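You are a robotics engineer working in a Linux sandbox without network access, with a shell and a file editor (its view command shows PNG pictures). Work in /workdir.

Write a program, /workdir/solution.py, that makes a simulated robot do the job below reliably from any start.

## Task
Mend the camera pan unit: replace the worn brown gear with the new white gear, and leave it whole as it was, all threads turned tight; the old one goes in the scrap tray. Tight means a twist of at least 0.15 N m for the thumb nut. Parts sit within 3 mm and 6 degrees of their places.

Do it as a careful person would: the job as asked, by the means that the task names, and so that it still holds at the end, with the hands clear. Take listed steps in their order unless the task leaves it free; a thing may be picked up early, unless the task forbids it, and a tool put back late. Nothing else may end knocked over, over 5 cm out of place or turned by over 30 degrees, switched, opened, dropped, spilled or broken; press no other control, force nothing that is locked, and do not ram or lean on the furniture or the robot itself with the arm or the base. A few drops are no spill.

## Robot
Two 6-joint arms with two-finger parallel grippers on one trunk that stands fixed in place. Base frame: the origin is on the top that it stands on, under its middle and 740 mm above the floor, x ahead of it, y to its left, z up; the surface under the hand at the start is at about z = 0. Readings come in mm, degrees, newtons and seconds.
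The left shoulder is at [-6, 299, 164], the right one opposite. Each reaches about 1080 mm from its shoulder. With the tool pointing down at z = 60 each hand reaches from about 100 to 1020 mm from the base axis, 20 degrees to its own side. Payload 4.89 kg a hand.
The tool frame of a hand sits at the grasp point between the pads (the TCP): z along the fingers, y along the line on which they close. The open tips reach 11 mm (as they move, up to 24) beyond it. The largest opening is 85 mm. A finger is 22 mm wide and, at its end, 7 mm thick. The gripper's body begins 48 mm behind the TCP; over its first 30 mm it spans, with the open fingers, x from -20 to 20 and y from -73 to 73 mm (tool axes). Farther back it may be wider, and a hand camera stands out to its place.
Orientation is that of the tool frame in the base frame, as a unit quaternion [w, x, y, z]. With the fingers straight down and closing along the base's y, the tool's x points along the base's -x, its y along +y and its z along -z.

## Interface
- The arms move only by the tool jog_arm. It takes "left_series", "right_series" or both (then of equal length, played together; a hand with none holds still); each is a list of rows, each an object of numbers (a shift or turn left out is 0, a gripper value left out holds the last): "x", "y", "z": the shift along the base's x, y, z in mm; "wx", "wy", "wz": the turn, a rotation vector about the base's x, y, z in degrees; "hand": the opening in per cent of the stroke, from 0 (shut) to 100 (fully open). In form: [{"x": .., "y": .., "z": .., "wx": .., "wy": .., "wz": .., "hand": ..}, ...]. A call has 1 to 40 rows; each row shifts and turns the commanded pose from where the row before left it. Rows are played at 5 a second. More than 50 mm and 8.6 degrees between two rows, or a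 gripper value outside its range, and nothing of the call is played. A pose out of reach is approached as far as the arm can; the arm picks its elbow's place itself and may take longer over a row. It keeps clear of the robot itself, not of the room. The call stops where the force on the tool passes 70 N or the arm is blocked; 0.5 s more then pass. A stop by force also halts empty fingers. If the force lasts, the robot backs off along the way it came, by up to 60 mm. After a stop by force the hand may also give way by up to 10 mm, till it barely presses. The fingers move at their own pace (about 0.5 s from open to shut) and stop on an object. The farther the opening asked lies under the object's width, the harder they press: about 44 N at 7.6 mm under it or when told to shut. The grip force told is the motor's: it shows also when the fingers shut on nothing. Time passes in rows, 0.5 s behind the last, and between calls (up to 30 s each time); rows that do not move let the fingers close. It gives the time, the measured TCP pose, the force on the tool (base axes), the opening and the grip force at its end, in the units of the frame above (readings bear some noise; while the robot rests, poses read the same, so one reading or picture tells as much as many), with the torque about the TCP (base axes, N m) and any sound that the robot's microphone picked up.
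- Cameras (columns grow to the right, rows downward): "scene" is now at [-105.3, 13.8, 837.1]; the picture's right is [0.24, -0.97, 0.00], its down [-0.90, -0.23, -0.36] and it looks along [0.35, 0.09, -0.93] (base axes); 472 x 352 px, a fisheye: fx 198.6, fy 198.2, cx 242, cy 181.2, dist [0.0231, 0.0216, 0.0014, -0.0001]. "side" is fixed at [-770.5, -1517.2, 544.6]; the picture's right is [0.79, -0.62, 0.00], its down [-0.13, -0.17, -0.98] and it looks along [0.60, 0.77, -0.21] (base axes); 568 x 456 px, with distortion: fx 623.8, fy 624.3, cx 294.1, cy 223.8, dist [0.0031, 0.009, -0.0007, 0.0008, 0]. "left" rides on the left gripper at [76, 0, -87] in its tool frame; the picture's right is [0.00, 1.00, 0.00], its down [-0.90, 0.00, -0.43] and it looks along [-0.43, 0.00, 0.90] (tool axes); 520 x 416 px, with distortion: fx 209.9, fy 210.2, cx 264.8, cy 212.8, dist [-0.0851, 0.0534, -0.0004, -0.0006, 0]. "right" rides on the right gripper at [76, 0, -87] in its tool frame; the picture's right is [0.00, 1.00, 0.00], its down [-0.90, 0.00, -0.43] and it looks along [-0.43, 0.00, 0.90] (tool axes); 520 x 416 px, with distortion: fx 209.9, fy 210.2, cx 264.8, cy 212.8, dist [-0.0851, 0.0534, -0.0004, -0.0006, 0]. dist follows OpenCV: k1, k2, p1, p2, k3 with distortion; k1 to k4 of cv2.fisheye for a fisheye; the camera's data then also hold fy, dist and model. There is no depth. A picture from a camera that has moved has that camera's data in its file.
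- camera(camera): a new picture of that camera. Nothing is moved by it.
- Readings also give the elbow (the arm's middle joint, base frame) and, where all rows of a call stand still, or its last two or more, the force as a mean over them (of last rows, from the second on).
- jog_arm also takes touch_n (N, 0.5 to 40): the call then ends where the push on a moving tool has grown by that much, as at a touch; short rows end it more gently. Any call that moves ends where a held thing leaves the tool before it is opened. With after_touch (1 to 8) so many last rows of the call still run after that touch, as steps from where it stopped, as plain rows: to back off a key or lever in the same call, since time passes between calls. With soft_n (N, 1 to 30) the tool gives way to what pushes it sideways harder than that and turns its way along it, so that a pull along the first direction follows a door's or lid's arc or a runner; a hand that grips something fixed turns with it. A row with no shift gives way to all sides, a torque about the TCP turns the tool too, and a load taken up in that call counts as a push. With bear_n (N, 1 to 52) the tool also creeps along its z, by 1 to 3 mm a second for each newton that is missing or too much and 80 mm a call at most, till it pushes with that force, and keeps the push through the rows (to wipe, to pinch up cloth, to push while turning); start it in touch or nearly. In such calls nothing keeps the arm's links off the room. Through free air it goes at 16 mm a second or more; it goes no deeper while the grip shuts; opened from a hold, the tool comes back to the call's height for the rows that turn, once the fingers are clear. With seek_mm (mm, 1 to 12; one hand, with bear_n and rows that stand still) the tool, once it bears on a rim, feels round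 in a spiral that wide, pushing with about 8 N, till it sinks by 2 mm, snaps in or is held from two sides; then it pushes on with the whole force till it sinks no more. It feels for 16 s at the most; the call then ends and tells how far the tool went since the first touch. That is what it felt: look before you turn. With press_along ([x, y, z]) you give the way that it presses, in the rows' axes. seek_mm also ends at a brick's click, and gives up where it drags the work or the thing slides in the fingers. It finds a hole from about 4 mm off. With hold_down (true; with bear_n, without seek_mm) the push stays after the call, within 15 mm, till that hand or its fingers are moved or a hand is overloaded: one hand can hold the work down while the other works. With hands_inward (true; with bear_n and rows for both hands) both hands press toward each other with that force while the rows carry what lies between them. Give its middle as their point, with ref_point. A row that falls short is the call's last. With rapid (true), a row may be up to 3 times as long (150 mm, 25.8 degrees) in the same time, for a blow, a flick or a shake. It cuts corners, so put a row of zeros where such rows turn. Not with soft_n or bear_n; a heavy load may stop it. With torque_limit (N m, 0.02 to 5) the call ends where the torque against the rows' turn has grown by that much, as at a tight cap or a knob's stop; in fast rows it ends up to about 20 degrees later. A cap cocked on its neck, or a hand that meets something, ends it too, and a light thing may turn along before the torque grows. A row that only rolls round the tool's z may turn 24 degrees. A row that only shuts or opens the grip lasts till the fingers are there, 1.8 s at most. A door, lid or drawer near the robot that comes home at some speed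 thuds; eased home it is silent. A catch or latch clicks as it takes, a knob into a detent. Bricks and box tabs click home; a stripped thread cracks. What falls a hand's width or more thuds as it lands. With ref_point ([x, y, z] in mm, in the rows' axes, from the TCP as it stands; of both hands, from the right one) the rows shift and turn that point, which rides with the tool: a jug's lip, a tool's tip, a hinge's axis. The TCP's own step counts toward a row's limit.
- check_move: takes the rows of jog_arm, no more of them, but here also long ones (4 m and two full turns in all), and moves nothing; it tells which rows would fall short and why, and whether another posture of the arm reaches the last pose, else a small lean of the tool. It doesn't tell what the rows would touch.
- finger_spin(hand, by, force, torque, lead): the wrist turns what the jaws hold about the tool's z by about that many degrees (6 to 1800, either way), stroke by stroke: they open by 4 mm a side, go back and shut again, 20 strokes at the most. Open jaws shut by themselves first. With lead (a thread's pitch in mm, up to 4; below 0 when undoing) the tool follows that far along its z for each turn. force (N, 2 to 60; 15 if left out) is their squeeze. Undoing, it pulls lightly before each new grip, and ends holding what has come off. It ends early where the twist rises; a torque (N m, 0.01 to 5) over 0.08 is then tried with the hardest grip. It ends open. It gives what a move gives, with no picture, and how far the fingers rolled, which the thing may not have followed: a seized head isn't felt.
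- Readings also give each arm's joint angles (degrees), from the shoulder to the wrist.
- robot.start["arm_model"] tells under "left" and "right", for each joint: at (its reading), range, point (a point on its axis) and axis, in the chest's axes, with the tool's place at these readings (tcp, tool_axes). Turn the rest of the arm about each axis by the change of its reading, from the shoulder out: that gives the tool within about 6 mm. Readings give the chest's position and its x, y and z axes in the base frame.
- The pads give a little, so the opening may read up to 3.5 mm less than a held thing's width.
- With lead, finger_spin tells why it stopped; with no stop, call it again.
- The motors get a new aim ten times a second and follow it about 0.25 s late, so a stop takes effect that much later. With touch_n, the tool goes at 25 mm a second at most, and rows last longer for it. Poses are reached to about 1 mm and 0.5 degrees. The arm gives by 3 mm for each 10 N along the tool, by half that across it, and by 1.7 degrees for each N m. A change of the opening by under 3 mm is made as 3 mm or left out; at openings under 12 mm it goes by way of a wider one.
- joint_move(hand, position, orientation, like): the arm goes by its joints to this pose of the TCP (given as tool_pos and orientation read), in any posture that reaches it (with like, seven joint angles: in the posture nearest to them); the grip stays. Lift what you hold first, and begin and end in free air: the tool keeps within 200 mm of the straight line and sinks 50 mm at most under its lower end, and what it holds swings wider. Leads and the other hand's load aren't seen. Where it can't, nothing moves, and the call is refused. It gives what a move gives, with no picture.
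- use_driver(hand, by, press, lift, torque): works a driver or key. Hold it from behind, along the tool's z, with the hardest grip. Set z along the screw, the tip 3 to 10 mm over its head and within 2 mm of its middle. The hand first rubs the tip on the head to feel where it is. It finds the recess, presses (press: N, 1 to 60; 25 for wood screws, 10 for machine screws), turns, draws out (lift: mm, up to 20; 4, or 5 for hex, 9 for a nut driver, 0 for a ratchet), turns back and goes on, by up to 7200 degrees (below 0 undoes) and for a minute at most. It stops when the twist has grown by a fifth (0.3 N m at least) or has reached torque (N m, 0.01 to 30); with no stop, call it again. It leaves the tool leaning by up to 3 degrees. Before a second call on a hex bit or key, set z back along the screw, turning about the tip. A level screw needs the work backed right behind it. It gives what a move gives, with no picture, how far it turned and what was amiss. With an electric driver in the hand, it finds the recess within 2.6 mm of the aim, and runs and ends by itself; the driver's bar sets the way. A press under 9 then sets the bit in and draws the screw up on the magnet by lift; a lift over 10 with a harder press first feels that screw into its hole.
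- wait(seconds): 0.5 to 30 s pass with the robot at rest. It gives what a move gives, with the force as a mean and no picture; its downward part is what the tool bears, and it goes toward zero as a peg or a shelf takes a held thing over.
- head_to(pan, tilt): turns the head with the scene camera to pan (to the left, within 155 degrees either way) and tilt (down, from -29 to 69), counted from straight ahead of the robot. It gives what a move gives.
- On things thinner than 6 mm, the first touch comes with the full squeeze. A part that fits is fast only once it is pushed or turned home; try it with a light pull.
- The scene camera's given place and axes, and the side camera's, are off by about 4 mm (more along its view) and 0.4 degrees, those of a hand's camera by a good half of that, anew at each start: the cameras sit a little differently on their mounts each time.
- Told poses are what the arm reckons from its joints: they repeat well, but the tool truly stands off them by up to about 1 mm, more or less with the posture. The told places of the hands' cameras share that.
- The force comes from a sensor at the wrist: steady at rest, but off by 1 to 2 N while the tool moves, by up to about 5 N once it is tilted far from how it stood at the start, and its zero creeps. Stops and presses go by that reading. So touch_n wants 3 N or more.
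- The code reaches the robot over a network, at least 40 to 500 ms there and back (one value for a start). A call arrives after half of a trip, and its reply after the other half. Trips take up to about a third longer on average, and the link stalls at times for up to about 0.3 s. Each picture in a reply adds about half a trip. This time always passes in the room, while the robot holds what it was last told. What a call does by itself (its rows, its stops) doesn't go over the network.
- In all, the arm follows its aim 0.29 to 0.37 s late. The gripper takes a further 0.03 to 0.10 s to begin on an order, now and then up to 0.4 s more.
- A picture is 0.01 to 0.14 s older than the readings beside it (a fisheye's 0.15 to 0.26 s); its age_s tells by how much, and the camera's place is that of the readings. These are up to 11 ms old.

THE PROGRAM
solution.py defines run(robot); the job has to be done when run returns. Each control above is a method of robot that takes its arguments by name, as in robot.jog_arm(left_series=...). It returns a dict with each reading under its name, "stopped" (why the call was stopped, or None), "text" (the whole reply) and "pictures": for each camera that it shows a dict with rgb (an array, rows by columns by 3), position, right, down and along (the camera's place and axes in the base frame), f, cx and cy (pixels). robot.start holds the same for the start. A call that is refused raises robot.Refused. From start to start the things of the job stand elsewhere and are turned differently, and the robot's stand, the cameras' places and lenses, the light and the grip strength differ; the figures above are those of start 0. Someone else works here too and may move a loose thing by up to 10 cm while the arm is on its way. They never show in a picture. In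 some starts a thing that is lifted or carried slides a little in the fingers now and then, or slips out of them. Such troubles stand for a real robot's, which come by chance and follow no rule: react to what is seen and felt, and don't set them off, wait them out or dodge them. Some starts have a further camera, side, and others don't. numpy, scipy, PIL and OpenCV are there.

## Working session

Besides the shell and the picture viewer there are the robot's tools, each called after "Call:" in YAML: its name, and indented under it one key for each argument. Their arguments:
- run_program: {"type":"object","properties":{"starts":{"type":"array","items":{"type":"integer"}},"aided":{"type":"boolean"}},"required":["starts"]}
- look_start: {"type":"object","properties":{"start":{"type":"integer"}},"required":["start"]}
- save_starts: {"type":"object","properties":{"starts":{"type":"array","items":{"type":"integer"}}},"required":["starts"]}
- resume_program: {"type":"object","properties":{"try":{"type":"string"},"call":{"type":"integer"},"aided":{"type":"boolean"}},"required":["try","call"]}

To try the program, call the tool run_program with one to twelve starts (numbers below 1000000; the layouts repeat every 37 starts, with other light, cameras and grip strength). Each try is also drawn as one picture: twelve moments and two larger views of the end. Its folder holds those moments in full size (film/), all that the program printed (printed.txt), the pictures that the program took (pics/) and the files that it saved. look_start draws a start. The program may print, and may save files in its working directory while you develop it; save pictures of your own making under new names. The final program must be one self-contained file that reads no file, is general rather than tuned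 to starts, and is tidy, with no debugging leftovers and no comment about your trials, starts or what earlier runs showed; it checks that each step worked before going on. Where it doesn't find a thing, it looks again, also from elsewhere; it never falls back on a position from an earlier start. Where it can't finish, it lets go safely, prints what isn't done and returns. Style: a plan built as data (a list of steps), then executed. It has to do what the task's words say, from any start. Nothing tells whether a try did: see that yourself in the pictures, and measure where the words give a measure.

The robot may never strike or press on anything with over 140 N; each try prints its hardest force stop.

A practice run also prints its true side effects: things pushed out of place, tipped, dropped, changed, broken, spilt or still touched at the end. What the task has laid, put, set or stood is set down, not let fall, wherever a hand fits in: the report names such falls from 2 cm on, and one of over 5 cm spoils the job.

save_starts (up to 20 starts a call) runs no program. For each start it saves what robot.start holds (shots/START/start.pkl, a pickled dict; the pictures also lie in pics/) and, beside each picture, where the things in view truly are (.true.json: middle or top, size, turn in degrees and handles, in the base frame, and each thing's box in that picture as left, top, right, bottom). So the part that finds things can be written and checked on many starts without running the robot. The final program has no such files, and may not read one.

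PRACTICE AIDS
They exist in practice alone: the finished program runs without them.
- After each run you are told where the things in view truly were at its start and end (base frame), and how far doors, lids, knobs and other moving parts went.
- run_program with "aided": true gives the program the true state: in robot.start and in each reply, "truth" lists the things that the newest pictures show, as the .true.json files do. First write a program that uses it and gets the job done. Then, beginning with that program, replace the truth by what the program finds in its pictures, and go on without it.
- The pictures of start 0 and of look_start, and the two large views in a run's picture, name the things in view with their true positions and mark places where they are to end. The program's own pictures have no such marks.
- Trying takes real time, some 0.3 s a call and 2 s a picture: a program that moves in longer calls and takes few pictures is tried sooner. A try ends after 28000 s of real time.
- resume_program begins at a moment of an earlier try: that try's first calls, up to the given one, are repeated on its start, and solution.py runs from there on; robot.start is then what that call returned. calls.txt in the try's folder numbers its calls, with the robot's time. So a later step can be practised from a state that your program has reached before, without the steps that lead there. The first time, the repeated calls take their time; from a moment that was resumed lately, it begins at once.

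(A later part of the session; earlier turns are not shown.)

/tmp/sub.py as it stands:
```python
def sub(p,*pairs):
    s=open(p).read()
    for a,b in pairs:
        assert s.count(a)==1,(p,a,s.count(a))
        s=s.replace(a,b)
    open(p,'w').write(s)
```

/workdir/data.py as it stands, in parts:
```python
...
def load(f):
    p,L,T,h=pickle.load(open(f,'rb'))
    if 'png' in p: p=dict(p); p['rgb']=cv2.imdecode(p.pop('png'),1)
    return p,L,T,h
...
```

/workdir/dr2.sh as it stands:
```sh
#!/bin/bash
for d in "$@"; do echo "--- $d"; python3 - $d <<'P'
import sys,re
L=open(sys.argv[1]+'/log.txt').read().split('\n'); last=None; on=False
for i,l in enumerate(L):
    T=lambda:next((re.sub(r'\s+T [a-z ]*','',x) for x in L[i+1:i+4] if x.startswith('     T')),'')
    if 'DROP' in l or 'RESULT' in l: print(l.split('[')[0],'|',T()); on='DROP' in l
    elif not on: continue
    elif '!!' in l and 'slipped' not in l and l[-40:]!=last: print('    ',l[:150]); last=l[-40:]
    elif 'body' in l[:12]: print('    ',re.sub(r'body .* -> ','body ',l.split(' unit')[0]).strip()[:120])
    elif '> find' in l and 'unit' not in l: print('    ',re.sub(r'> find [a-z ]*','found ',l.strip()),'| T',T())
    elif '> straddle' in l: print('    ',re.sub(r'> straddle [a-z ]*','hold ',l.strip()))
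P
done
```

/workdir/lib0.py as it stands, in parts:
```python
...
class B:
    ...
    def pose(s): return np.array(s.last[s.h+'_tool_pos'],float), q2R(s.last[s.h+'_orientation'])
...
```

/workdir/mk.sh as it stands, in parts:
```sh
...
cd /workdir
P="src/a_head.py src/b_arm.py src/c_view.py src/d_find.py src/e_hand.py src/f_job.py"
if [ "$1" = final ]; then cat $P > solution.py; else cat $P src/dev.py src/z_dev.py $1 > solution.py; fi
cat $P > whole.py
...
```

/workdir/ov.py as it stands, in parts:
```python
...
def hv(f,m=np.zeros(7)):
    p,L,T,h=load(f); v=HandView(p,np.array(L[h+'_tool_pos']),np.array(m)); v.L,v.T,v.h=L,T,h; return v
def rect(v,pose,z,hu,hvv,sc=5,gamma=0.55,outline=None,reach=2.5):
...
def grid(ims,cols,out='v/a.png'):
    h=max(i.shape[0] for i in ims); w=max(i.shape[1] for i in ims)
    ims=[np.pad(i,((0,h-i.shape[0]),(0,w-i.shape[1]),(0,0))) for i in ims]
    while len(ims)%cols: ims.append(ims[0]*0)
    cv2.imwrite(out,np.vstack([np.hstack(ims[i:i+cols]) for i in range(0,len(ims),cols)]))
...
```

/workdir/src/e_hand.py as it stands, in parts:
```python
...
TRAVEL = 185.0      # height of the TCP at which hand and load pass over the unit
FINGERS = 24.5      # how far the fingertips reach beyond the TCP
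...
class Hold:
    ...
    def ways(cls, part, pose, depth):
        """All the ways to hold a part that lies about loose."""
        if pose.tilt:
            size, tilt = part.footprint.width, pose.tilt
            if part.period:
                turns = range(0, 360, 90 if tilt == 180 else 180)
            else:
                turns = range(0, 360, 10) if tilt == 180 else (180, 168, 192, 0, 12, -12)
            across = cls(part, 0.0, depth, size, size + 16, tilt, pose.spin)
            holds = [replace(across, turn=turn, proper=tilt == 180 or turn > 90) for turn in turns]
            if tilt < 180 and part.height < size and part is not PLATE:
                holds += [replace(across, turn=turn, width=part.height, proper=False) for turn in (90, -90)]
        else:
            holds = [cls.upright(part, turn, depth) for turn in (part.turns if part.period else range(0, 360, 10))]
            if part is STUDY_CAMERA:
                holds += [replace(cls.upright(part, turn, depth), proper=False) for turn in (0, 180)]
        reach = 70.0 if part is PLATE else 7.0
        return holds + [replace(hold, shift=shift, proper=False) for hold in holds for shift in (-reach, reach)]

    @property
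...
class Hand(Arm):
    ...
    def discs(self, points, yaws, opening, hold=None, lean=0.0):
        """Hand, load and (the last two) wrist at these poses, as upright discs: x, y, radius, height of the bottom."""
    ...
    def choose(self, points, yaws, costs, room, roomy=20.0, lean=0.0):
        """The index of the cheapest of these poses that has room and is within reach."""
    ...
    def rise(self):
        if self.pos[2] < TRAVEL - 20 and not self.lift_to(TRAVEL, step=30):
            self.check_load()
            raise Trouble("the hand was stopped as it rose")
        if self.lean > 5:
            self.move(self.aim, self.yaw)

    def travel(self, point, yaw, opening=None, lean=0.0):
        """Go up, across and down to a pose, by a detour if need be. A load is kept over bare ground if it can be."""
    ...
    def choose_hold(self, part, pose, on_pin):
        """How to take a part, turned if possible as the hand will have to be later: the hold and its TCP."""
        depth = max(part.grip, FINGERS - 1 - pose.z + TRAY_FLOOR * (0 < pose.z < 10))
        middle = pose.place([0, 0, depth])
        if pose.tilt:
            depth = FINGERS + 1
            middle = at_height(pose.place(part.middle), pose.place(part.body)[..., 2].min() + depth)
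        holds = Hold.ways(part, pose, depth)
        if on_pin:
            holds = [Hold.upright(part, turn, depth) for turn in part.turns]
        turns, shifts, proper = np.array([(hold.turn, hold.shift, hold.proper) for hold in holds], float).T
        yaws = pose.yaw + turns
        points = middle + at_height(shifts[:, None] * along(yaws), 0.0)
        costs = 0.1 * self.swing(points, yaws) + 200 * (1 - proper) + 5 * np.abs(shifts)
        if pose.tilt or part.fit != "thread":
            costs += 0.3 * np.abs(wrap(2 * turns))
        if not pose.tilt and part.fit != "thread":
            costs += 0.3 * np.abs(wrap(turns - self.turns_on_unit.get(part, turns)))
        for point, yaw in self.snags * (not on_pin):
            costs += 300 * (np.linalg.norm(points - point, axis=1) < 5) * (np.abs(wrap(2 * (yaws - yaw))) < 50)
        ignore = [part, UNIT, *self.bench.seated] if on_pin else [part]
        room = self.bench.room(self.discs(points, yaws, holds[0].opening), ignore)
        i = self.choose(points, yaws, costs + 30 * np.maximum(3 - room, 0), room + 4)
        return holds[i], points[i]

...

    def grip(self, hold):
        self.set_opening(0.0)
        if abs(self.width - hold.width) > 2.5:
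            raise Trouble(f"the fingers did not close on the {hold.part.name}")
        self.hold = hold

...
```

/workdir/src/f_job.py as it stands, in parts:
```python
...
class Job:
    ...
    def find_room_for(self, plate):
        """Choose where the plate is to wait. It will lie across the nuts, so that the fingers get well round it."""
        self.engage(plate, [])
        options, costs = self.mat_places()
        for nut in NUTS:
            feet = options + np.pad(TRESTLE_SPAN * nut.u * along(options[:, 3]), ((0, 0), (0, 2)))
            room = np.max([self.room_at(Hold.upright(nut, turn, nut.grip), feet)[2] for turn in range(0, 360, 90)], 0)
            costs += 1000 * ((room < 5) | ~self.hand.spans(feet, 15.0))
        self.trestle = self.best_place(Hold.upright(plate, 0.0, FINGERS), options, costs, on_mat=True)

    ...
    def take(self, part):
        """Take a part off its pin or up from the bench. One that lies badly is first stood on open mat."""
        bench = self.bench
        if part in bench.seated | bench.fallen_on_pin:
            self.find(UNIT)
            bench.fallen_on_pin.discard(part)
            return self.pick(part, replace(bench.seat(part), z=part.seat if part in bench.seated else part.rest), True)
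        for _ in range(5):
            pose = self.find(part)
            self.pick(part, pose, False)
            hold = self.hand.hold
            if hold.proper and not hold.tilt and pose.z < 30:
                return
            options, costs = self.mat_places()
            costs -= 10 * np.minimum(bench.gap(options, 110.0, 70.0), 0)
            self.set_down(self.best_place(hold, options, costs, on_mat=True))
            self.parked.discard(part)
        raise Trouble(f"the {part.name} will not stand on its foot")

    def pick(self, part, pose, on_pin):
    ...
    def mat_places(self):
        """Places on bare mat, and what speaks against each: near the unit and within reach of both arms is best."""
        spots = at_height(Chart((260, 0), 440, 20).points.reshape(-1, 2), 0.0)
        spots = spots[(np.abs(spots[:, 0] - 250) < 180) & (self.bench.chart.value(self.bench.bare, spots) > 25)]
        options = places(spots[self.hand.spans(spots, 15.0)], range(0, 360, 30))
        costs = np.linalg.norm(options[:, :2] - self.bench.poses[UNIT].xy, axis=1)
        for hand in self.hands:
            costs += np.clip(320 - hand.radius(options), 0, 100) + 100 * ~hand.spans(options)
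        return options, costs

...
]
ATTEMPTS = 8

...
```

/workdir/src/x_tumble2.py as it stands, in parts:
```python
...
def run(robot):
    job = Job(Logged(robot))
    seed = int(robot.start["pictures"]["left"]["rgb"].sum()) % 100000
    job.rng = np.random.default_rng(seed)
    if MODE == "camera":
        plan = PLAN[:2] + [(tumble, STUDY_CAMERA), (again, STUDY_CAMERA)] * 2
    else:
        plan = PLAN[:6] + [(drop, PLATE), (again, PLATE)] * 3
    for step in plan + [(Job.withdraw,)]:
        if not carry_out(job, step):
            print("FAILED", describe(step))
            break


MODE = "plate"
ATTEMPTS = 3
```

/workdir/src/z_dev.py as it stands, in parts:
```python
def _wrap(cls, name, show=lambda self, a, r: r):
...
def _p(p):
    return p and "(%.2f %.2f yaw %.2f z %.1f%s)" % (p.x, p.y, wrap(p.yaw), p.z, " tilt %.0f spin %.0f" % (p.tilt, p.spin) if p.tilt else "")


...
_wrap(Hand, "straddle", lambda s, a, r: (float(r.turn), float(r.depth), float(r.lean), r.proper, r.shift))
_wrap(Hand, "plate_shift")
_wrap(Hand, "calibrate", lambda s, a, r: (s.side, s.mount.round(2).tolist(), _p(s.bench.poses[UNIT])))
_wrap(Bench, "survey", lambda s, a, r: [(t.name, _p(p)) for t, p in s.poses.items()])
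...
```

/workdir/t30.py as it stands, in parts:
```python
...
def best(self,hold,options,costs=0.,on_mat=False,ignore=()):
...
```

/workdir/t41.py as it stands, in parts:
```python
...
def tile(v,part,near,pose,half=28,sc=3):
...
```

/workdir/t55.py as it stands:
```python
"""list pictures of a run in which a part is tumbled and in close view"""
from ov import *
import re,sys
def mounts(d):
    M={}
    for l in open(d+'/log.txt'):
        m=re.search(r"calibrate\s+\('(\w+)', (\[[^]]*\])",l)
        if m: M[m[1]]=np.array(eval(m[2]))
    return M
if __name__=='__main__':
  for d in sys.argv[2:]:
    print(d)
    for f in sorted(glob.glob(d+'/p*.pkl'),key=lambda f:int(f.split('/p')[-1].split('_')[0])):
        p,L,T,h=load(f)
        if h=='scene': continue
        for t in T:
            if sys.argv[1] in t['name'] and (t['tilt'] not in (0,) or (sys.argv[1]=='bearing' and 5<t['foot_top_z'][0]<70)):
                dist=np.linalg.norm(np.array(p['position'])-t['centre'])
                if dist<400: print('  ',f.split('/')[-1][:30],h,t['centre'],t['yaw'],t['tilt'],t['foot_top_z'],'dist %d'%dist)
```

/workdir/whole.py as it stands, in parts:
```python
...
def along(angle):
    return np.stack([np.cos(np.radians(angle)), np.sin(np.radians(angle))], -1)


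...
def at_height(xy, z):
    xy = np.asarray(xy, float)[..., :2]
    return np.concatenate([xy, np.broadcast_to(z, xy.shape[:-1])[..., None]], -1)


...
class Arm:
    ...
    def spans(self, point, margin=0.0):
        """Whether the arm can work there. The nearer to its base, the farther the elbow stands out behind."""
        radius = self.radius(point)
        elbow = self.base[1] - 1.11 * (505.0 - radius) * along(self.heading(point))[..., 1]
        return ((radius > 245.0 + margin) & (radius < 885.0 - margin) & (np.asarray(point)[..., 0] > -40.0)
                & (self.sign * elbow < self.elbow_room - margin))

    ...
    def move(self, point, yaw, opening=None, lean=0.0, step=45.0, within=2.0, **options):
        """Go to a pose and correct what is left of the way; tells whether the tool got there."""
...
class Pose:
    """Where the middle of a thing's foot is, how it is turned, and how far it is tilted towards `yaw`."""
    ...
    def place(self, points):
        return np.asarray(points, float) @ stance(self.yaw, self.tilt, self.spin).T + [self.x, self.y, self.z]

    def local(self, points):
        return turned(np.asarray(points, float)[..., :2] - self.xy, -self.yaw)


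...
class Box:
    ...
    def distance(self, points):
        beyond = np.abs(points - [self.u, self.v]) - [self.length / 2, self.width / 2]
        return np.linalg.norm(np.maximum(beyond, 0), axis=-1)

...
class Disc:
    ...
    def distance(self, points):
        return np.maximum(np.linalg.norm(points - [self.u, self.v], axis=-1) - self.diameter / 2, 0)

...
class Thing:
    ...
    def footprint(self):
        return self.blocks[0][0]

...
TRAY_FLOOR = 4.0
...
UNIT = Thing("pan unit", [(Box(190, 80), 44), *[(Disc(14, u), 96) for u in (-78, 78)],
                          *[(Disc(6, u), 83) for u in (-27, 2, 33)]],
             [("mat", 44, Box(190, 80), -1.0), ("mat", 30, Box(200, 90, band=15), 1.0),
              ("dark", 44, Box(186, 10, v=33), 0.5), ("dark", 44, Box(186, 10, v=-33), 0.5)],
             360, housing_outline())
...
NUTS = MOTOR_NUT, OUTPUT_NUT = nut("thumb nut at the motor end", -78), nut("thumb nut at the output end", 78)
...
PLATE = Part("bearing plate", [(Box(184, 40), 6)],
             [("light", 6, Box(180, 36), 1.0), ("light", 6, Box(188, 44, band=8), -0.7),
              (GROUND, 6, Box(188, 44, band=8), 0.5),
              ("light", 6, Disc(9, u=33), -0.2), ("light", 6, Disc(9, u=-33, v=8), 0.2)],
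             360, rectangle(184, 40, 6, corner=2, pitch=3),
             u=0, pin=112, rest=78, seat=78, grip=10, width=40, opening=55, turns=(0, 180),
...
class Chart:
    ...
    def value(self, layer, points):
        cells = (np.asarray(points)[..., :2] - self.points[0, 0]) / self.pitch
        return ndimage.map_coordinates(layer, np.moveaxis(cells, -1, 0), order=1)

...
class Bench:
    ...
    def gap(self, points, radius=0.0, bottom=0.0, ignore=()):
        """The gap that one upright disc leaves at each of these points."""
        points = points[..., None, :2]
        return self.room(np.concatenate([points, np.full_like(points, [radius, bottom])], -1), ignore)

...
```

```bash
cd /workdir; ./dr2.sh runs/044_* | cut -c1-150 | grep -v "     body (" | uniq; python3 - <<'E'
from t55 import *
ims=[]
for d in sorted(glob.glob('runs/044_*')):
    M=mounts(d); best=None
    for f in sorted(glob.glob(d+'/p*.pkl'),key=lambda f:int(f.split('/p')[-1].split('_')[0]))[::-1]:
        p,L,T,h=load(f)
        t=[t for t in T if 'bearing' in t['name']]
        if h!='scene' and t and np.linalg.norm(np.array(p['position'][:2])-t[0]['centre'][:2])<45:
            ims.append(rect(hv(f,M[h]),Pose(*t[0]['centre'][:2]),20,140,140,1.3)); cv2.putText(ims[-1],d[14:],(5,20),0,.7,(0,255,255),2); break
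grid(ims,4)
E
```

```text
--- runs/044_start0
  DROP bearing plate  | [202.0, -23.0, 3.0] -59.0 0 [0.0, 6.0]
     hold (180.0, 10.0, 0.0, True, 0.0)
       !! take bearing plate Trouble('the fingers did not close on the bearing plate')
     found (202.19 -21.63 yaw -59.38 z 0.0) | T [202.0, -23.0, 3.0] -59.0 0 [0.0, 6.0]
       !! straddle bearing plate OutOfReach('the right hand has no room or reach')
     found (202.72 -23.37 yaw -59.48 z 0.0) | T [202.0, -23.0, 3.0] -59.0 0 [0.0, 6.0]
       !! straddle bearing plate OutOfReach('the left hand has no room or reach')
--- runs/044_start11
  DROP bearing plate  | [212.0, 77.0, 62.0] -111.0 56 [44.0, 80.0]
     hold (180.0, 10.0, 0.0, True, 0.0)
       !! take bearing plate Trouble('the fingers did not close on the bearing plate')
       !! find bearing plate OutOfReach('the bearing plate is not to be found')
--- runs/044_start14
  DROP bearing plate  | [211.0, -15.0, 3.0] -34.0 0 [0.0, 6.0]
     hold (0.0, 10.0, 0.0, True, 0.0)
       !! take bearing plate Trouble('the fingers did not close on the bearing plate')
     found (211.01 -13.83 yaw -33.98 z 0.0) | T [211.0, -15.0, 3.0] -34.0 0 [0.0, 6.0]
       !! straddle bearing plate OutOfReach('the left hand has no room or reach')
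     found (209.93 -14.25 yaw -34.23 z 0.0) | T [211.0, -15.0, 3.0] -34.0 0 [0.0, 6.0]
       !! straddle bearing plate OutOfReach('the right hand has no room or reach')
--- runs/044_start16
  DROP bearing plate  | [202.0, -163.0, 32.0] 64.0 22 [0.0, 64.0]
     found (199.86 -165.93 yaw 66.46 z 0.0 tilt 1 spin 0) | T [202.0, -163.0, 32.0] 64.0 22 [0.0, 64.0]
     hold (180.0, 25.5, 0.0, False, 70.0)
     found (201.33 168.37 yaw 89.14 z 0.0) | T [201.0, 168.0, 3.0] 89.0 0 [0.0, 6.0]
     hold (180.0, 23.5, 0.0, True, 0.0)
  RESULT bearing plate  | [239.0, -240.0, 21.0] 30.0 0 [18.0, 24.0]
  DROP bearing plate  | [191.0, -161.0, 30.0] 62.0 20 [0.0, 60.0]
     hold (180.0, 10.0, 0.0, True, 0.0)
       !! take bearing plate Trouble('the fingers did not close on the bearing plate')
     body None None
     found (189.94 -162.71 yaw 63.72 z 0.0 tilt 1 spin 0) | T [191.0, -161.0, 30.0] 62.0 20 [0.0, 60.0]
     hold (180.0, 25.5, 0.0, False, 70.0)
     found (201.48 164.28 yaw 88.44 z 0.0) | T [201.0, 165.0, 3.0] 88.0 0 [0.0, 6.0]
     hold (180.0, 23.5, 0.0, True, 0.0)
  RESULT bearing plate  | [240.0, -240.0, 21.0] 30.0 0 [18.0, 24.0]
  DROP bearing plate  | [163.0, -90.0, 3.0] 114.0 0 [0.0, 6.0]
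     hold (180.0, 10.0, 0.0, True, 0.0)
     found (164.39 -90.59 yaw 114.04 z 0.0) | T [163.0, -90.0, 3.0] 114.0 0 [0.0, 6.0]
     hold (180.0, 23.5, 0.0, True, 0.0)
     found (164.23 -91.41 yaw 115.73 z 0.0) | T [163.0, -91.0, 3.0] 116.0 0 [0.0, 6.0]
     hold (180.0, 23.5, 0.0, True, 0.0)
--- runs/044_start18
  DROP bearing plate  | [227.0, -92.0, 3.0] -109.0 0 [0.0, 6.0]
     hold (0.0, 10.0, 0.0, True, 0.0)
       !! take bearing plate Trouble('the fingers did not close on the bearing plate')
     found (226.73 -91.08 yaw -109.11 z 0.0) | T [227.0, -92.0, 3.0] -109.0 0 [0.0, 6.0]
       !! straddle bearing plate OutOfReach('the left hand has no room or reach')
     found (226.73 -92.98 yaw -109.03 z 0.0) | T [227.0, -92.0, 3.0] -109.0 0 [0.0, 6.0]
       !! straddle bearing plate OutOfReach('the right hand has no room or reach')
--- runs/044_start4
  DROP bearing plate  | [354.0, -33.0, 3.0] -76.0 0 [0.0, 6.0]
     hold (0.0, 10.0, 0.0, True, 0.0)
       !! take bearing plate Trouble('the fingers did not close on the bearing plate')
     found (355.05 -31.94 yaw -76.21 z 0.0) | T [354.0, -33.0, 3.0] -76.0 0 [0.0, 6.0]
     hold (0.0, 23.5, 0.0, True, 0.0)
  RESULT bearing plate  | [321.0, -178.0, 15.0] -120.0 7 [0.0, 29.0]
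  DROP bearing plate  | [333.0, -89.0, 3.0] -105.0 0 [0.0, 6.0]
     found (333.24 -87.85 yaw -105.25 z 0.0) | T [333.0, -89.0, 3.0] -105.0 0 [0.0, 6.0]
     hold (0.0, 23.5, 0.0, True, 0.0)
  RESULT bearing plate  | [319.0, -178.0, 15.0] -121.0 7 [0.0, 29.0]
  DROP bearing plate  | [333.0, -196.0, 3.0] -105.0 0 [0.0, 6.0]
     found (334.52 -195.60 yaw -104.82 z 0.0) | T [333.0, -196.0, 3.0] -105.0 0 [0.0, 6.0]
     hold (0.0, 23.5, 0.0, True, 0.0)
     found (333.52 -195.27 yaw -104.97 z 0.0) | T [333.0, -196.0, 3.0] -105.0 0 [0.0, 6.0]
     hold (0.0, 23.5, 0.0, True, 0.0)
  RESULT bearing plate  | [319.0, -180.0, 15.0] -120.0 8 [0.0, 30.0]
--- runs/044_start6
  DROP bearing plate  | [203.0, 181.0, 21.0] -150.0 180 [18.0, 24.0]
     found (204.74 181.56 yaw 29.74 z 17.5 tilt 3 spin 0) | T [203.0, 181.0, 21.0] -150.0 180 [18.0, 24.0]
     hold (180.0, 25.5, 3.3731847776222335, True, 0.0)
     found (198.65 -119.79 yaw -179.72 z 0.0) | T [199.0, -120.0, 3.0] -180.0 180 [0.0, 6.0]
     hold (180.0, 23.5, 0.0, True, 0.0)
  RESULT bearing plate  | [320.0, 240.0, 21.0] -90.0 180 [18.0, 24.0]
  DROP bearing plate  | [189.0, 162.0, 18.0] -139.0 170 [0.0, 36.0]
     hold (180.0, 10.0, 0.0, True, 0.0)
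       !! take bearing plate Trouble('the fingers did not close on the bearing plate')
     found (190.00 162.85 yaw -139.20 z 13.6 tilt 7 spin 0) | T [189.0, 162.0, 18.0] -139.0 170 [0.0, 36.0]
     hold (180.0, 25.5, 0.0, False, -70.0)
     found (379.93 320.58 yaw 121.27 z 0.0) | T [379.0, 321.0, 3.0] 121.0 180 [0.0, 6.0]
     hold (180.0, 23.5, 0.0, True, 0.0)
  RESULT bearing plate  | [319.0, 240.0, 21.0] 90.0 180 [18.0, 24.0]
  DROP bearing plate  | [269.0, 160.0, 14.0] 138.0 173 [0.0, 28.0]
     found (266.86 164.08 yaw 138.43 z 0.0 tilt 1 spin 0) | T [269.0, 160.0, 14.0] 138.0 173 [0.0, 28.0]
       !! straddle bearing plate OutOfReach('the right hand has no room or reach')
     found (269.23 160.59 yaw -41.30 z 10.9 tilt 7 spin 0) | T [269.0, 160.0, 14.0] 138.0 173 [0.0, 28.0]
       !! straddle bearing plate OutOfReach('the left hand has no room or reach')
     found (269.11 161.62 yaw -40.96 z 10.8 tilt 5 spin 0) | T [269.0, 160.0, 14.0] 138.0 173 [0.0, 28.0]
       !! straddle bearing plate OutOfReach('the right hand has no room or reach')
--- runs/044_start8
  DROP bearing plate  | [247.0, -164.0, 81.0] -109.0 0 [78.0, 84.0]
     hold (0.0, 10.0, 0.0, True, 0.0)
  RESULT bearing plate  | [261.0, 19.0, 21.0] -150.0 0 [18.0, 24.0]
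  DROP bearing plate  | [221.0, -71.0, 47.0] -161.0 179 [43.0, 51.0]
     hold (0.0, 10.0, 0.0, True, 0.0)
       !! take bearing plate Trouble('the fingers did not close on the bearing plate')
     found (222.12 -69.28 yaw 19.37 z 44.0) | T [221.0, -71.0, 47.0] -161.0 179 [43.0, 51.0]
       !! straddle bearing plate OutOfReach('the left hand has no room or reach')
     found (220.80 -70.59 yaw 19.59 z 44.1) | T [221.0, -71.0, 47.0] -161.0 179 [43.0, 51.0]
       !! straddle bearing plate OutOfReach('the right hand has no room or reach')
```

View /workdir/v/a.png

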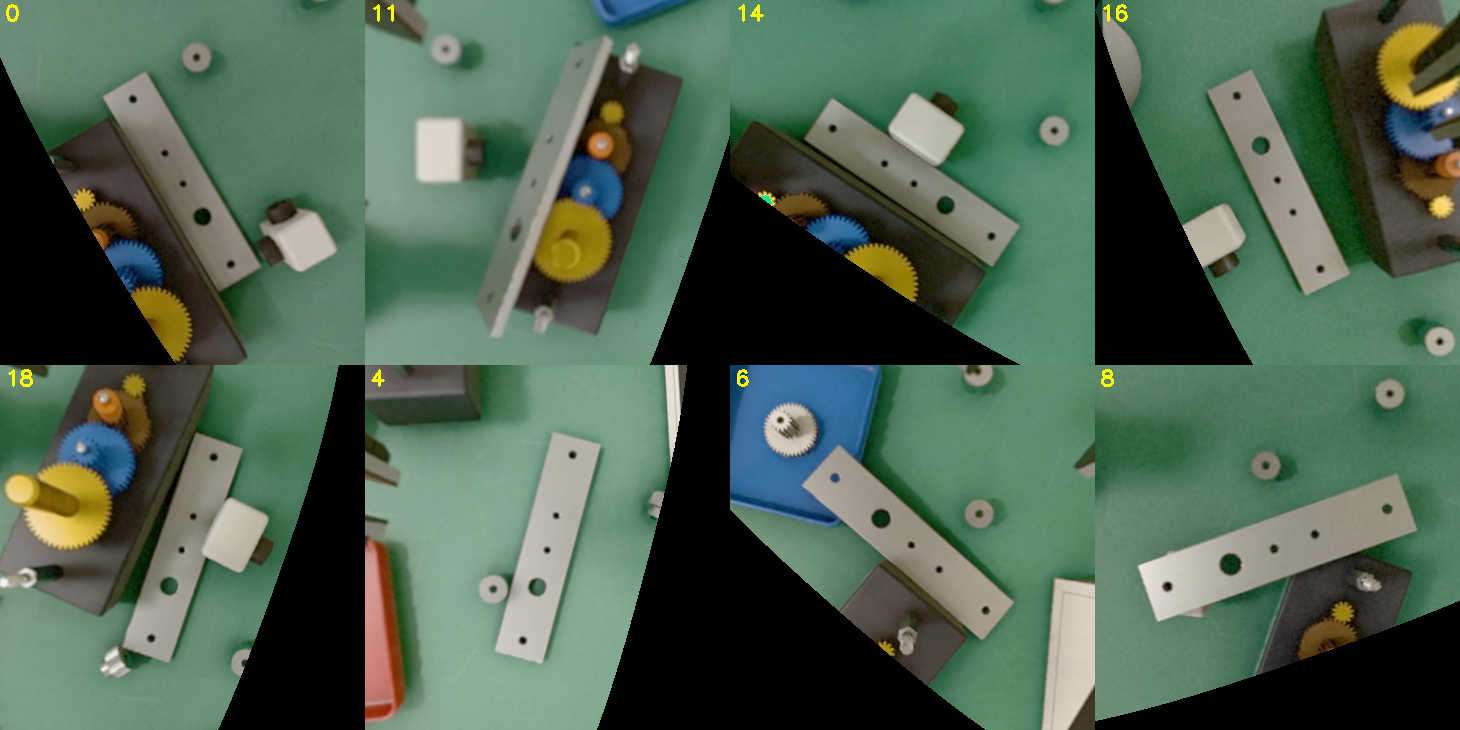

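```bash
cd /workdir && for d in 026_start40 026_start57 036_start200 036_start206 029_start35; do echo "-- $d"; grep -B4 -m3 "left the tool\|slipped" runs/$d/log.txt | grep -v picture | sed -e 's/ M\[[^]]*\]//; s/jog_ //; s/hardest press.*//' | cut -c1-170 | head -7; done; for d in 037_start222 038_start233 040_start257 040_start254; do echo "-- $d"; ls runs/$d | head; grep -n -B3 "left the tool\|leaves" runs/$d/calls.txt | cut -c1-220| head -12; done
```

```text
-- 026_start40
  #92 471s l [192.8, -147.8, 101.9] yaw -34.7 F[0.0, -1.0, -0.1] w55.6 {'touch_n': 5.0} 
   > straddle bearing plate 0.0
  #93 473s l [192.8, -147.7, 101.9] yaw -34.7 F[-0.1, -0.6, -0.2] w40.0  
  #94 475s l [192.7, -147.7, 127.2] yaw -34.7 F[-0.3, -0.6, -1.0] w0.0  stopped in row 8 (left hand): the held thing left the tool
  !! take bearing plate Trouble('the bearing plate slipped out of the fingers')
  !! take_off bearing plate Trouble('the bearing plate slipped out of the fingers')
-- 026_start57
  #92 473s r [180.5, 2.6, 102.1] yaw 7.5 F[-0.1, 0.4, 0.2] w54.9 {'touch_n': 5.0} 
   > straddle bearing plate 0.0
  #93 475s r [180.4, 2.6, 102.1] yaw 7.5 F[-0.2, 0.6, -0.4] w40.0  
  #94 477s r [180.4, 2.3, 130.5] yaw 7.5 F[0.2, 0.1, -0.7] w0.0  stopped in row 8 (right hand): the held thing left the tool
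  !! take bearing plate Trouble('the bearing plate slipped out of the fingers')
  !! take_off bearing plate Trouble('the bearing plate slipped out of the fingers')
-- 036_start200
  #324 879s r [190.8, 32.6, 183.8] yaw 89.4 F[-0.3, -0.5, 0.0] w55.1  
  #325 884s r [190.5, 33.1, 86.8] yaw 89.0 F[-0.4, -0.2, -0.4] w55.1 {'touch_n': 5.0} 
   > straddle bearing plate (180.0, 10.0, 0.0, True, 0.0)
  #326 886s r [191.0, 33.1, 87.1] yaw 89.0 F[-0.4, -0.2, 0.2] w39.7  
  #327 888s r [191.1, 32.9, 115.8] yaw 89.0 F[-0.5, -0.1, -0.3] w0.0  stopped in row 8 (right hand): the held thing left the tool
  !! take bearing plate Trouble('the bearing plate slipped out of the fingers')
  !! put_on bearing plate Trouble('the bearing plate slipped out of the fingers')
-- 036_start206
  #111 542s r [204.0, 81.1, 93.0] yaw 15.9 F[-1.0, -1.0, -1.1] w12.8  
  #112 544s r [203.9, 80.7, 110.8] yaw 15.9 F[-0.6, 0.2, -1.7] w12.8  
  #113 545s r [203.7, 80.3, 184.6] yaw 15.9 F[-0.7, -0.5, -1.6] w12.8  
== park 
  #115 550s r [148.0, -42.7, 184.6] yaw 134.8 F[-0.7, -0.3, -2.0] w0.0  heard: thud | stopped in row 17 (right hand): the held thing left the tool
  !! park  Trouble('the spacer slipped out of the fingers')
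  !! take_off spacer Trouble('the spacer slipped out of the fingers')
-- 029_start35
   > straddle thumb nut at the output end (np.float64(220.0), 29.6)
  #380 1056s l [375.0, 38.5, 29.1] yaw -110.0 F[0.1, 0.0, -0.1] w21.6  
  #381 1058s l [374.4, 38.5, 184.6] yaw -110.0 F[-0.3, 0.0, -1.3] w21.6  
== fit thumb nut at the output end
  #383 1060s l [288.3, -72.2, 184.2] yaw -127.5 F[-0.3, -0.1, -0.5] w0.0  heard: thud | stopped in row 4 (left hand): the held thing left the tool
  !! fit thumb nut at the output end Trouble('the thumb nut at the output end slipped out of the fingers')
  !! put_on thumb nut at the output end Trouble('the thumb nut at the output end slipped out of the fingers')
-- 037_start222
calls.txt
film
film.png
pics
printed.txt
solution.py
-- 038_start233
calls.txt
film
film.png
log.txt
p006_survey-.pkl
p007_survey-.pkl
p008_survey-.pkl
p012_calibrate-.pkl
p015_calibrate-.pkl
p019_calibrate-.pkl
-- 040_start257
calls.txt
film
film.png
pics
printed.txt
solution.py
-- 040_start254
calls.txt
film
film.png
pics
printed.txt
solution.py
```

```bash
cd /workdir && grep -B4 -m1 "left the tool" runs/038_start233/log.txt | grep -v picture | sed -e 's/ M\[[^]]*\]//; s/jog_ //; s/hardest press.*//' | cut -c1-170; grep -h -B1 "left the tool" runs/038_start2{33,26}/log.txt runs/020_start0/log.txt 2>/dev/null | sed -e 's/ M\[[^]]*\]//; s/jog_ //; s/hardest press.*//' | cut -c1-150; head -3 runs/040_start257/calls.txt | cut -c1-200; cat runs/040_start257/printed.txt runs/037_start222/printed.txt | cut -c1-160
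```

```text
  #92 501s r [242.1, 71.1, 89.0] yaw 71.4 F[0.2, 0.1, 1.0] w55.2 {'touch_n': 5.0} 
   > straddle bearing plate (180.0, 10.0, 0.0, True, 0.0)
  #93 503s r [242.0, 71.1, 89.1] yaw 71.4 F[0.0, -0.1, 0.6] w40.0  
  #94 506s r [241.5, 70.6, 125.5] yaw 71.5 F[0.3, -0.3, -0.8] w40.0  
  #95 508s r [241.6, 70.9, 185.7] yaw 71.4 F[0.2, 0.1, 0.3] w0.7  stopped in row 2 (right hand): the held thing left the tool
  #94 506s r [241.5, 70.6, 125.5] yaw 71.5 F[0.3, -0.3, -0.8] w40.0  
  #95 508s r [241.6, 70.9, 185.7] yaw 71.4 F[0.2, 0.1, 0.3] w0.7  stopped in row 2 (right hand): the held thing left the tool
--
  #329 955s r [72.9, 153.8, 27.1] yaw 139.8 F[0.6, -0.6, 0.1] w21.6  
  #330 957s r [72.9, 153.5, 162.5] yaw 139.8 F[0.2, -0.5, -0.9] w0.0  stopped in row 6 (right hand): the held thing left the tool
--
  #355 1007s r [80.2, 142.8, 26.5] yaw -160.4 F[0.7, -0.6, 0.2] w23.2  
  #356 1009s r [80.0, 142.8, 185.6] yaw -160.4 F[0.4, -0.4, -0.6] w0.0  heard: thud | stopped in row 6 (right hand): the held thing left the tool
--
  #414 1131s r [319.6, -379.0, 185.2] yaw -155.9 F[0.4, -0.8, -1.2] w23.9  
  #416 1135s r [319.8, -379.5, 185.0] yaw -72.0 F[0.6, -0.6, -0.5] w0.0  heard: thud | stopped in row 12 (right hand): the held thing left the tool
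--
  #64 258s l [347.9, -132.9, 185.3] yaw 30.3 F[-0.5, 0.0, 0.5] w22.0  
  #65 259s l [347.6, -133.3, 109.8] yaw 30.3 F[0.0, -0.3, 0.3] w0.0  heard: thud | stopped in row 2 (left hand): the held thing left the tool
--
  #353 878s r [262.2, 39.8, 25.4] yaw -90.1 F[-0.6, 0.3, 0.6] w13.0  
  #354 879s r [262.2, 39.5, 123.7] yaw -90.1 F[-0.4, 1.4, -0.5] w0.0  stopped in row 4 (right hand): the held thing left the tool
--
  #425 998s r [165.8, -80.2, 120.4] yaw 120.0 F[-1.6, 1.1, -0.3] w40.0 {'touch_n': 3.5} stopped in row 12 (right hand): TOUCH
  #426 1003s r [164.7, -80.9, 107.6] yaw 120.0 F[-0.7, 0.7, 1.3] w0.0 {'bear_n': 5, 'seek_mm': 4} the right tool went since the first touch: [-0.6, -0
1 1.7 s jog_arm
2 6.2 s jog_arm
3 8.0 s jog_arm
take off the bearing plate: the bearing plate slipped out of the fingers
put on the blue gear: the fingers met something on their way down to the blue gear
put on the brass output gear: the brass output gear slipped out of the fingers
put on the thumb nut at the motor end: the left hand has no room or reach
put on the thumb nut at the output end: the thumb nut at the output end slipped out of the fingers
The worn gear is in the scrap tray, and the unit is whole again with the new gear in it.
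take off the bearing plate: the bearing plate slipped out of the fingers
put on the study camera: the study camera does not go down its pin
put on the study camera: the fingers met something on their way down to the study camera
The worn gear is in the scrap tray, and the unit is whole again with the new gear in it.
```

```bash
cd /workdir && grep -h -B1 -A3 "straddle bearing plate (.*2[35].5" runs/044_start{16,4,6}/log.txt | grep "jog_" | sed -e 's/ M\[[^]]*\]//; s/jog_ //; s/hardest press.*//; s/stopped in row//; s/ yaw [-0-9.]*//' | cut -c1-130 | head -56
```

```text
  #151 634s l [171.8, -230.1, 22.8] F[-0.4, 0.0, -0.1] w55.2 {'touch_n': 5.0} 
  #152 636s l [171.8, -230.2, 22.9] F[-0.7, -0.3, 0.1] w40.1  
  #153 638s l [172.2, -229.7, 184.8] F[1.2, -0.8, -2.1] w40.1  
  #155 641s l [140.5, -0.1, 184.4] F[0.7, -1.4, -1.6] w40.1  
  #183 700s l [201.7, 168.1, 22.8] F[-0.2, -0.9, -0.5] w55.9 {'touch_n': 5.0} 
  #184 703s l [201.4, 168.2, 23.0] F[0.1, -1.2, -0.2] w40.1  
  #185 705s l [201.8, 168.9, 184.5] F[0.9, -0.4, -1.7] w40.1  
  #259 856s l [159.0, -225.3, 24.3] F[0.5, -0.5, -0.5] w56.4 {'touch_n': 5.0} 
  #260 858s l [158.9, -225.3, 24.3] F[0.0, 0.2, -0.6] w40.3  
  #261 860s l [158.8, -224.5, 184.9] F[-0.2, -0.5, -1.4] w40.3  
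  #263 863s l [139.6, 0.2, 184.6] F[0.2, -1.0, -1.8] w40.3  
  #291 922s l [201.8, 164.0, 23.1] F[0.1, -0.6, -0.8] w56.4 {'touch_n': 5.0} 
  #292 924s l [201.9, 164.0, 23.3] F[-0.1, -0.3, -1.1] w40.1  
  #293 926s l [201.0, 164.4, 183.9] F[-0.5, -0.9, -2.3] w40.1  
  #357 1056s l [165.0, -90.9, 24.3] F[0.4, -0.7, 0.2] w55.2 {'touch_n': 5.0}  36 (left hand): TOUCH
  #358 1058s l [165.0, -90.9, 24.8] F[0.2, -0.9, -0.1] w40.1  
  #359 1060s l [164.8, -90.5, 162.5] F[-0.9, -0.7, -0.6] w0.0   6 (left hand): the held thing left the tool
  #384 1108s l [164.2, -92.1, 24.5] F[0.1, -0.7, -0.2] w55.2 {'touch_n': 5.0}  36 (left hand): TOUCH
  #385 1110s l [164.1, -92.2, 24.9] F[0.0, -0.9, -0.5] w40.1  
  #386 1112s l [163.9, -91.5, 184.9] F[-0.1, -0.5, -1.0] w0.0   6 (left hand): the held thing left the tool
  #158 630s l [355.1, -32.3, 22.9] F[0.1, -0.1, -0.3] w55.2 {'touch_n': 5.0} 
  #159 632s l [355.1, -32.2, 22.9] F[0.6, -0.4, -0.1] w40.0  
  #160 634s l [355.0, -31.4, 185.5] F[0.1, 0.1, -1.7] w40.0  
  #196 702s l [321.1, -177.9, 25.9] F[0.2, 0.0, 0.0] w55.6 {'touch_n': 5.0} 
  #197 703s l [321.2, -178.0, 26.1] F[0.3, 0.1, -0.2] w40.0  
  #198 706s l [321.6, -177.7, 185.5] F[0.2, -0.1, -1.5] w40.0  
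  #200 708s l [360.2, -279.9, 184.7] F[-0.1, 0.2, -1.3] w40.0  
  #229 764s l [360.1, -278.6, 23.5] F[-0.3, 0.0, 0.1] w56.4 {'touch_n': 5.0} 
  #230 766s l [360.1, -278.5, 23.5] F[-0.4, -0.3, 0.3] w40.0  
  #231 768s l [360.2, -278.5, 184.8] F[0.3, 0.0, -1.6] w40.0  
  #232 770s l [276.2, -92.8, 184.2] F[0.2, -0.1, -1.3] w40.0  
  #266 831s l [333.6, -88.7, 23.0] F[0.0, -0.2, 0.1] w55.6 {'touch_n': 5.0} 
  #267 833s l [333.6, -88.6, 22.9] F[0.1, 0.2, 0.0] w40.0  
  #268 835s l [333.7, -88.7, 183.9] F[0.3, -0.1, -1.5] w40.0  
  #304 901s l [319.3, -177.7, 26.0] F[0.0, -0.1, -0.1] w55.6 {'touch_n': 5.0} 
  #305 903s l [319.5, -177.9, 26.3] F[0.8, 0.0, 0.2] w39.6  
  #306 905s l [319.2, -178.0, 184.8] F[0.0, 0.1, -1.7] w39.6  
  #308 907s l [360.2, -279.9, 184.2] F[0.0, 0.6, -1.4] w39.6  
  #337 962s l [359.9, -278.6, 23.3] F[-0.1, 0.1, 0.0] w56.4 {'touch_n': 5.0} 
  #338 964s l [359.9, -278.5, 23.4] F[-0.3, 0.1, 0.1] w40.0  
  #339 966s l [360.1, -278.6, 184.4] F[0.0, 0.2, -1.5] w40.0  
  #340 968s l [319.9, -189.7, 184.9] F[0.1, -0.3, -1.2] w40.0  
  #366 1017s l [335.1, -194.9, 23.3] F[0.0, 0.0, 0.1] w55.6 {'touch_n': 5.0} 
  #367 1019s l [335.0, -194.9, 23.4] F[-0.2, 0.2, 0.1] w40.0  
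  #368 1021s l [334.8, -194.9, 164.9] F[-0.3, -0.1, -0.7] w0.0   6 (left hand): the held thing left the tool
  #392 1067s l [334.2, -195.8, 23.0] F[-0.1, 0.1, 0.0] w55.2 {'touch_n': 5.0} 
  #393 1069s l [334.1, -195.8, 22.9] F[-0.2, 0.4, 2.0] w40.0  
  #394 1071s l [334.1, -196.1, 184.4] F[0.0, -0.1, -1.9] w40.0  
  #139 641s r [205.1, 181.4, 36.5] F[-0.6, -0.6, 0.8] w55.1 {'touch_n': 5.0} 
  #140 643s r [205.2, 181.4, 36.7] F[-0.2, -0.9, 0.9] w40.1  
  #141 645s r [205.0, 181.1, 184.7] F[-0.4, -0.7, -1.9] w40.1  
  #143 648s r [139.4, 99.3, 183.9] F[0.2, 0.0, -1.0] w40.1  
  #172 713s r [199.3, -120.2, 22.6] F[-0.1, -0.4, 0.7] w56.4 {'touch_n': 5.0} 
  #173 715s r [199.2, -120.3, 22.7] F[-0.3, -1.0, 0.6] w40.1  
  #174 717s r [198.9, -120.6, 184.7] F[-0.1, -0.4, -1.6] w40.1  
  #233 849s r [137.0, 117.4, 27.4] F[-0.3, -0.9, -0.1] w56.1 {'touch_n': 5.0} 
```

```bash
cd /workdir && python3 - <<'E'
from sub import sub
sub('src/e_hand.py',
("""        reach = 70.0 if part is PLATE else 7.0
        return holds + [replace(hold, shift=shift, proper=False) for hold in holds for shift in (-reach, reach)]
""","""        shifts = (-75.0, -35.0, 35.0, 75.0) if part is PLATE else (-7.0, 7.0)
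        return holds + [replace(hold, shift=shift, proper=False) for hold in holds for shift in shifts]
"""),
("""        depth = max(part.grip, FINGERS - 1 - pose.z + TRAY_FLOOR * (0 < pose.z < 10))
""","""        depth = part.grip if on_pin or 10 < pose.z < 30 else max(part.grip, FINGERS - 2.5)
"""),
("""    def grip(self, hold):
""","""    def shove(self, part, pose):
        \"\"\"Push a part that leaves the fingers no room towards open ground, with the shut fingertips.\"\"\"
        body, middle = pose.place(part.body).reshape(-1, 3), pose.place(part.middle)[:2]
        yaws = pose.yaw + np.arange(0.0, 360, 180 if part is PLATE else 20)
        ways, yaws = np.tile(along(yaws), (2, 1)), np.r_[yaws - 90, yaws + 90]
        behind = ((middle - body[:, :2]) @ ways.T).max(0)[:, None] + 12
        starts = at_height(middle - behind * ways, body[:, 2].min() + FINGERS + 1)
        ends = starts + at_height((part.footprint.reach + 15) * ways, 0.0)
        fronts = ends[:, :2] + (2 * behind - 12) * ways
        room = self.bench.room(self.discs(np.linspace(starts, ends, 8), yaws, 0.0), [part]).min(0)
        openness = np.minimum(self.bench.gap(fronts, ignore=[part]), self.bench.chart.value(self.bench.bare, fronts))
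        i = self.choose(starts, yaws, -5 * openness, np.where(self.spans(ends), room + 2, -1.0), 6.0)
        self.travel(at_height(starts[i], TRAVEL), yaws[i], 0.0)
        if self.move(starts[i], yaws[i], step=4.5, touch_n=5.0):
            self.move(ends[i], yaws[i], step=4.0, touch_n=6.0)
            self.bench.poses[part] = replace(pose, **dict(zip("xy", pose.xy + (self.pos - starts[i])[:2])))
        self.rise()

    def grip(self, hold):
"""))
sub('src/f_job.py',
("""            self.pick(part, pose, False)
            hold = self.hand.hold
""","""            try:
                self.pick(part, pose, False)
            except OutOfReach:
                if self.balks[self.hand, part]:
                    self.hand.shove(part, pose)
                raise
            hold = self.hand.hold
"""),
("""        options, costs = self.mat_places()
        for nut in NUTS:
""","""        options, costs = self.mat_places()
        way = np.linspace(options[:, :2], self.bench.poses[UNIT].xy, 6)
        costs += 2 * np.maximum(80 - self.bench.gap(way, ignore=[UNIT, *self.bench.seated]).min(0), 0)
        for nut in NUTS:
"""),
("""near the unit and within reach of both arms is best.""","""best is a hand's width from the unit, for both arms."""),
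("""        costs = np.linalg.norm(options[:, :2] - self.bench.poses[UNIT].xy, axis=1)
""","""        offsets = self.bench.poses[UNIT].local(options)
        costs = np.linalg.norm(offsets, axis=1) + 3 * np.maximum(90 - UNIT.footprint.distance(offsets), 0)
"""),
("ATTEMPTS = 8","ATTEMPTS = 10"))
sub('src/x_tumble2.py',("ATTEMPTS = 3","ATTEMPTS = 7"),("[(drop, PLATE), (again, PLATE)] * 3","[(drop, PLATE), (again, PLATE)] * 2"))
sub('src/z_dev.py',('_wrap(Hand, "plate_shift")','_wrap(Hand, "plate_shift")\n_wrap(Hand, "shove", lambda s, a, r: _p(s.bench.poses[a[0]]))'))
sub('dr2.sh',("    elif '> straddle' in l:","    elif '> shove' in l: print('    ',l.strip())\n    elif '> straddle' in l:"))
E
./mk.sh; awk 'length>120' whole.py; sed -i 's/notes.append(.plate z%d d%d.%(job.bench.poses\[PLATE\].z,np.linalg.norm(job.bench.poses\[PLATE\].xy-U.xy)))/notes.append("plate z%d d%d cam %d"%(job.bench.poses[PLATE].z,np.linalg.norm(job.bench.poses[PLATE].xy-U.xy),UNIT.footprint.distance(U.local(job.bench.poses[STUDY_CAMERA].xy))))/' mock.py; time python3 mock.py > v/mock.txt; cut -c1-170 v/mock.txt
```

```text
1694 solution.py
 0 -rrrrrrrrrrrrrrrrrrr-  489s cal7 plate z18 d204 cam 90 {'room': ((7.5), [184.0, -107.0, 172.0], 'take off the study camera')}
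 1 -rrrrrrrrrrrrrrrrrrr-  461s cal6 plate z18 d164 cam 86 {'room': ((7.5), [240.0, 102.0, 172.0], 'take off the study camera')}
 2 -lllllllllrlllllllll-  507s cal5 plate z17 d172 cam 80 cal7 {'room': ((7.5), [138.0, -148.0, 172.0], 'take off the study camera')}
 3 -lllllllllrlllllllll-  504s cal7 plate z18 d169 cam 88 cal5 {'room': ((7.5), [219.0, -167.0, 172.0], 'take off the study camera')}
 4 -lllllllllllllllllll-  474s cal7 plate z17 d199 cam 89 {'room': ((6.5), [213.0, -48.0, 175.0], 'take off the study camera')}
 5 -lllllllllrlllllllll-  515s cal7 plate z18 d167 cam 93 cal6 {'room': ((7.5), [206.0, -51.0, 172.0], 'take off the study camera')}
 6 -rrrrrrrrlrrrrrrrrrr-  500s cal6 plate z18 d213 cam 92 cal6 {'room': ((7.5), [195.0, 28.0, 172.0], 'take off the study camera')}
 7 -rrrrrrrrlrrrrrrrrrr-  494s cal6 plate z18 d184 cam 91 cal7 {'room': ((6.5), [234.0, -23.0, 175.0], 'take off the study camera')}
 8 -lllllllllrlllllllll-  506s cal7 plate z18 d204 cam 102 cal7 {'room': ((6.5), [205.0, -197.0, 175.0], 'take off the study camera')}
 9 -rrrrrrrrlrrrrrrrrrr-  515s cal6 plate z18 d199 cam 90 cal7 {'room': ((7.5), [156.0, 0.0, 172.0], 'take off the study camera')}
10 -rrrrrrrrlrrrrrrrrrr-  517s cal7 plate z18 d228 cam 92 cal7 {'room': ((7.5), [214.0, 76.0, 172.0], 'take off the study camera')}
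11 -rrrrrrrrrrrrrrrrrrr-  471s cal7 plate z18 d220 cam 91 {'room': ((7.5), [232.0, 41.0, 172.0], 'take off the study camera')}
12 -lllllllllllllllllll-  484s cal7 plate z18 d191 cam 88 {'room': ((6.5), [166.0, -120.0, 175.0], 'take off the study camera')}
13 -lllllllllrlllllllll-  514s cal7 plate z18 d314 cam 96 cal7 {'room': ((6.5), [200.0, -64.0, 175.0], 'take off the study camera')}
14 -lllllllllrlllllllll-  525s cal6 plate z18 d266 cam 96 cal6 {'room': ((6.5), [184.0, -108.0, 175.0], 'take off the study camera')}
15 -rrrrrrrrrrrrrrrrrrr-  489s cal7 plate z18 d199 cam 87 {'room': ((7.5), [192.0, 1.0, 172.0], 'take off the study camera')}
16 -llllllllrllllllllll-  510s cal7 plate z18 d184 cam 102 cal7 {'room': ((7.5), [248.0, -24.0, 172.0], 'take off the study camera')}
17 -lllllllllllllllllll-  483s cal6 plate z18 d218 cam 92 {'room': ((6.5), [128.0, -95.0, 175.0], 'take off the study camera')}
18 -lllllllllrlllllllll-  521s cal7 plate z18 d175 cam 91 cal7 {'room': ((6.5), [130.0, -67.0, 175.0], 'take off the study camera')}
19 -rrrrrrrrrrrrrrrrrrr-  481s cal6 plate z18 d181 cam 93 {'room': ((7.5), [176.0, 37.0, 172.0], 'take off the study camera')}
20 -lllllllllllllllllll-  480s cal7 plate z18 d203 cam 91 {'room': ((7.5), [213.0, 9.0, 172.0], 'take off the study camera')}
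21 -rrrrrrrrrrrrrrrrrrr-  478s cal7 plate z18 d159 cam 87 {'room': ((7.5), [146.0, 66.0, 172.0], 'take off the study camera')}
22 -rrrrrrrrrrrrrrrrrrr-  471s cal6 plate z18 d190 cam 92 {'room': ((7.5), [218.0, -84.0, 172.0], 'take off the study camera')}
23 -rrrrrrrrrrrrrrrrrrr-  469s cal7 plate z18 d150 cam 92 {'room': ((7.5), [319.0, -15.0, 172.0], 'take off the study camera')}
24 -lllllllllrlllllllll-  506s cal5 plate z18 d147 cam 93 cal6 {'room': ((7.5), [145.0, -69.0, 172.0], 'take off the study camera')}
25 -lllllllllrlllllllll-  518s cal7 plate z18 d144 cam 96 cal6 {'room': ((7.5), [274.0, -132.0, 172.0], 'take off the study camera')}
26 -rrrrrrrrrlrrrrrrrrr-  524s cal6 plate z18 d201 cam 98 cal7 {'room': ((7.5), [163.0, -10.0, 172.0], 'take off the study camera')}
      put on the new white gear: the right hand has no room or reach
27 -llllllll  425s cal6 plate z18 d200 cam 92 {'room': ((6.5), [110.0, -61.0, 175.0], 'take off the study camera')}
      scrap the worn brown gear: the left hand has no room or reach
      scrap the worn brown gear: the left hand has no room or reach
      scrap the worn brown gear: the left hand has no room or reach
      scrap the worn brown gear: the left hand has no room or reach
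      scrap the worn brown gear: the left hand has no room or reach
      scrap the worn brown gear: the left hand has no room or reach
      scrap the worn brown gear: the left hand has no room or reach
      scrap the worn brown gear: the left hand has no room or reach
28 -lllllllllllllllllll-  488s cal7 plate z18 d187 cam 91 {'room': ((6.5), [150.0, 45.0, 175.0], 'take off the study camera')}
29 -lllllllllrlllllllll-  500s cal7 plate z18 d192 cam 79 cal7 {'room': ((6.5), [219.0, -104.0, 175.0], 'take off the study camera')}
30 -lllllllllllllllllll-  482s cal7 plate z18 d215 cam 100 {'room': ((6.5), [142.0, -252.0, 175.0], 'take off the study camera')}
31 -lllllllllllllllllll-  467s cal7 plate z18 d187 cam 93 {'room': ((7.5), [175.0, -28.0, 172.0], 'take off the study camera')}
32 -rrrrrrrrrrrrrrrrrrr-  480s cal7 plate z18 d214 cam 85 {'room': ((7.5), [284.0, 53.0, 172.0], 'take off the study camera')}
33 -rrrrrrrrrrrrrrrrrrr-  474s cal7 plate z18 d186 cam 86 {'room': ((7.5), [279.0, 24.0, 172.0], 'take off the study camera')}
34 -rrrrrrrrlrrrrrrrrrr-  511s cal6 plate z18 d223 cam 91 cal7 {'room': ((7.5), [162.0, 24.0, 172.0], 'take off the study camera')}
35 -llllllllllllllrrlll-  541s cal7 plate z18 d183 cam 103 cal5 {'room': ((-2.2), [79.0, -101.0, 185.0], 'take off the thumb nut at the motor end')}
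      put on the thumb nut at the motor end: the left hand has no room or reach
36 -rrrrrrrrlrrrrrrrrrr-  504s cal7 plate z18 d209 cam 88 cal6 {'room': ((7.5), [143.0, 91.0, 172.0], 'take off the study camera')}
real	5m47.437s
user	11m8.297s
sys	0m1.786s
```

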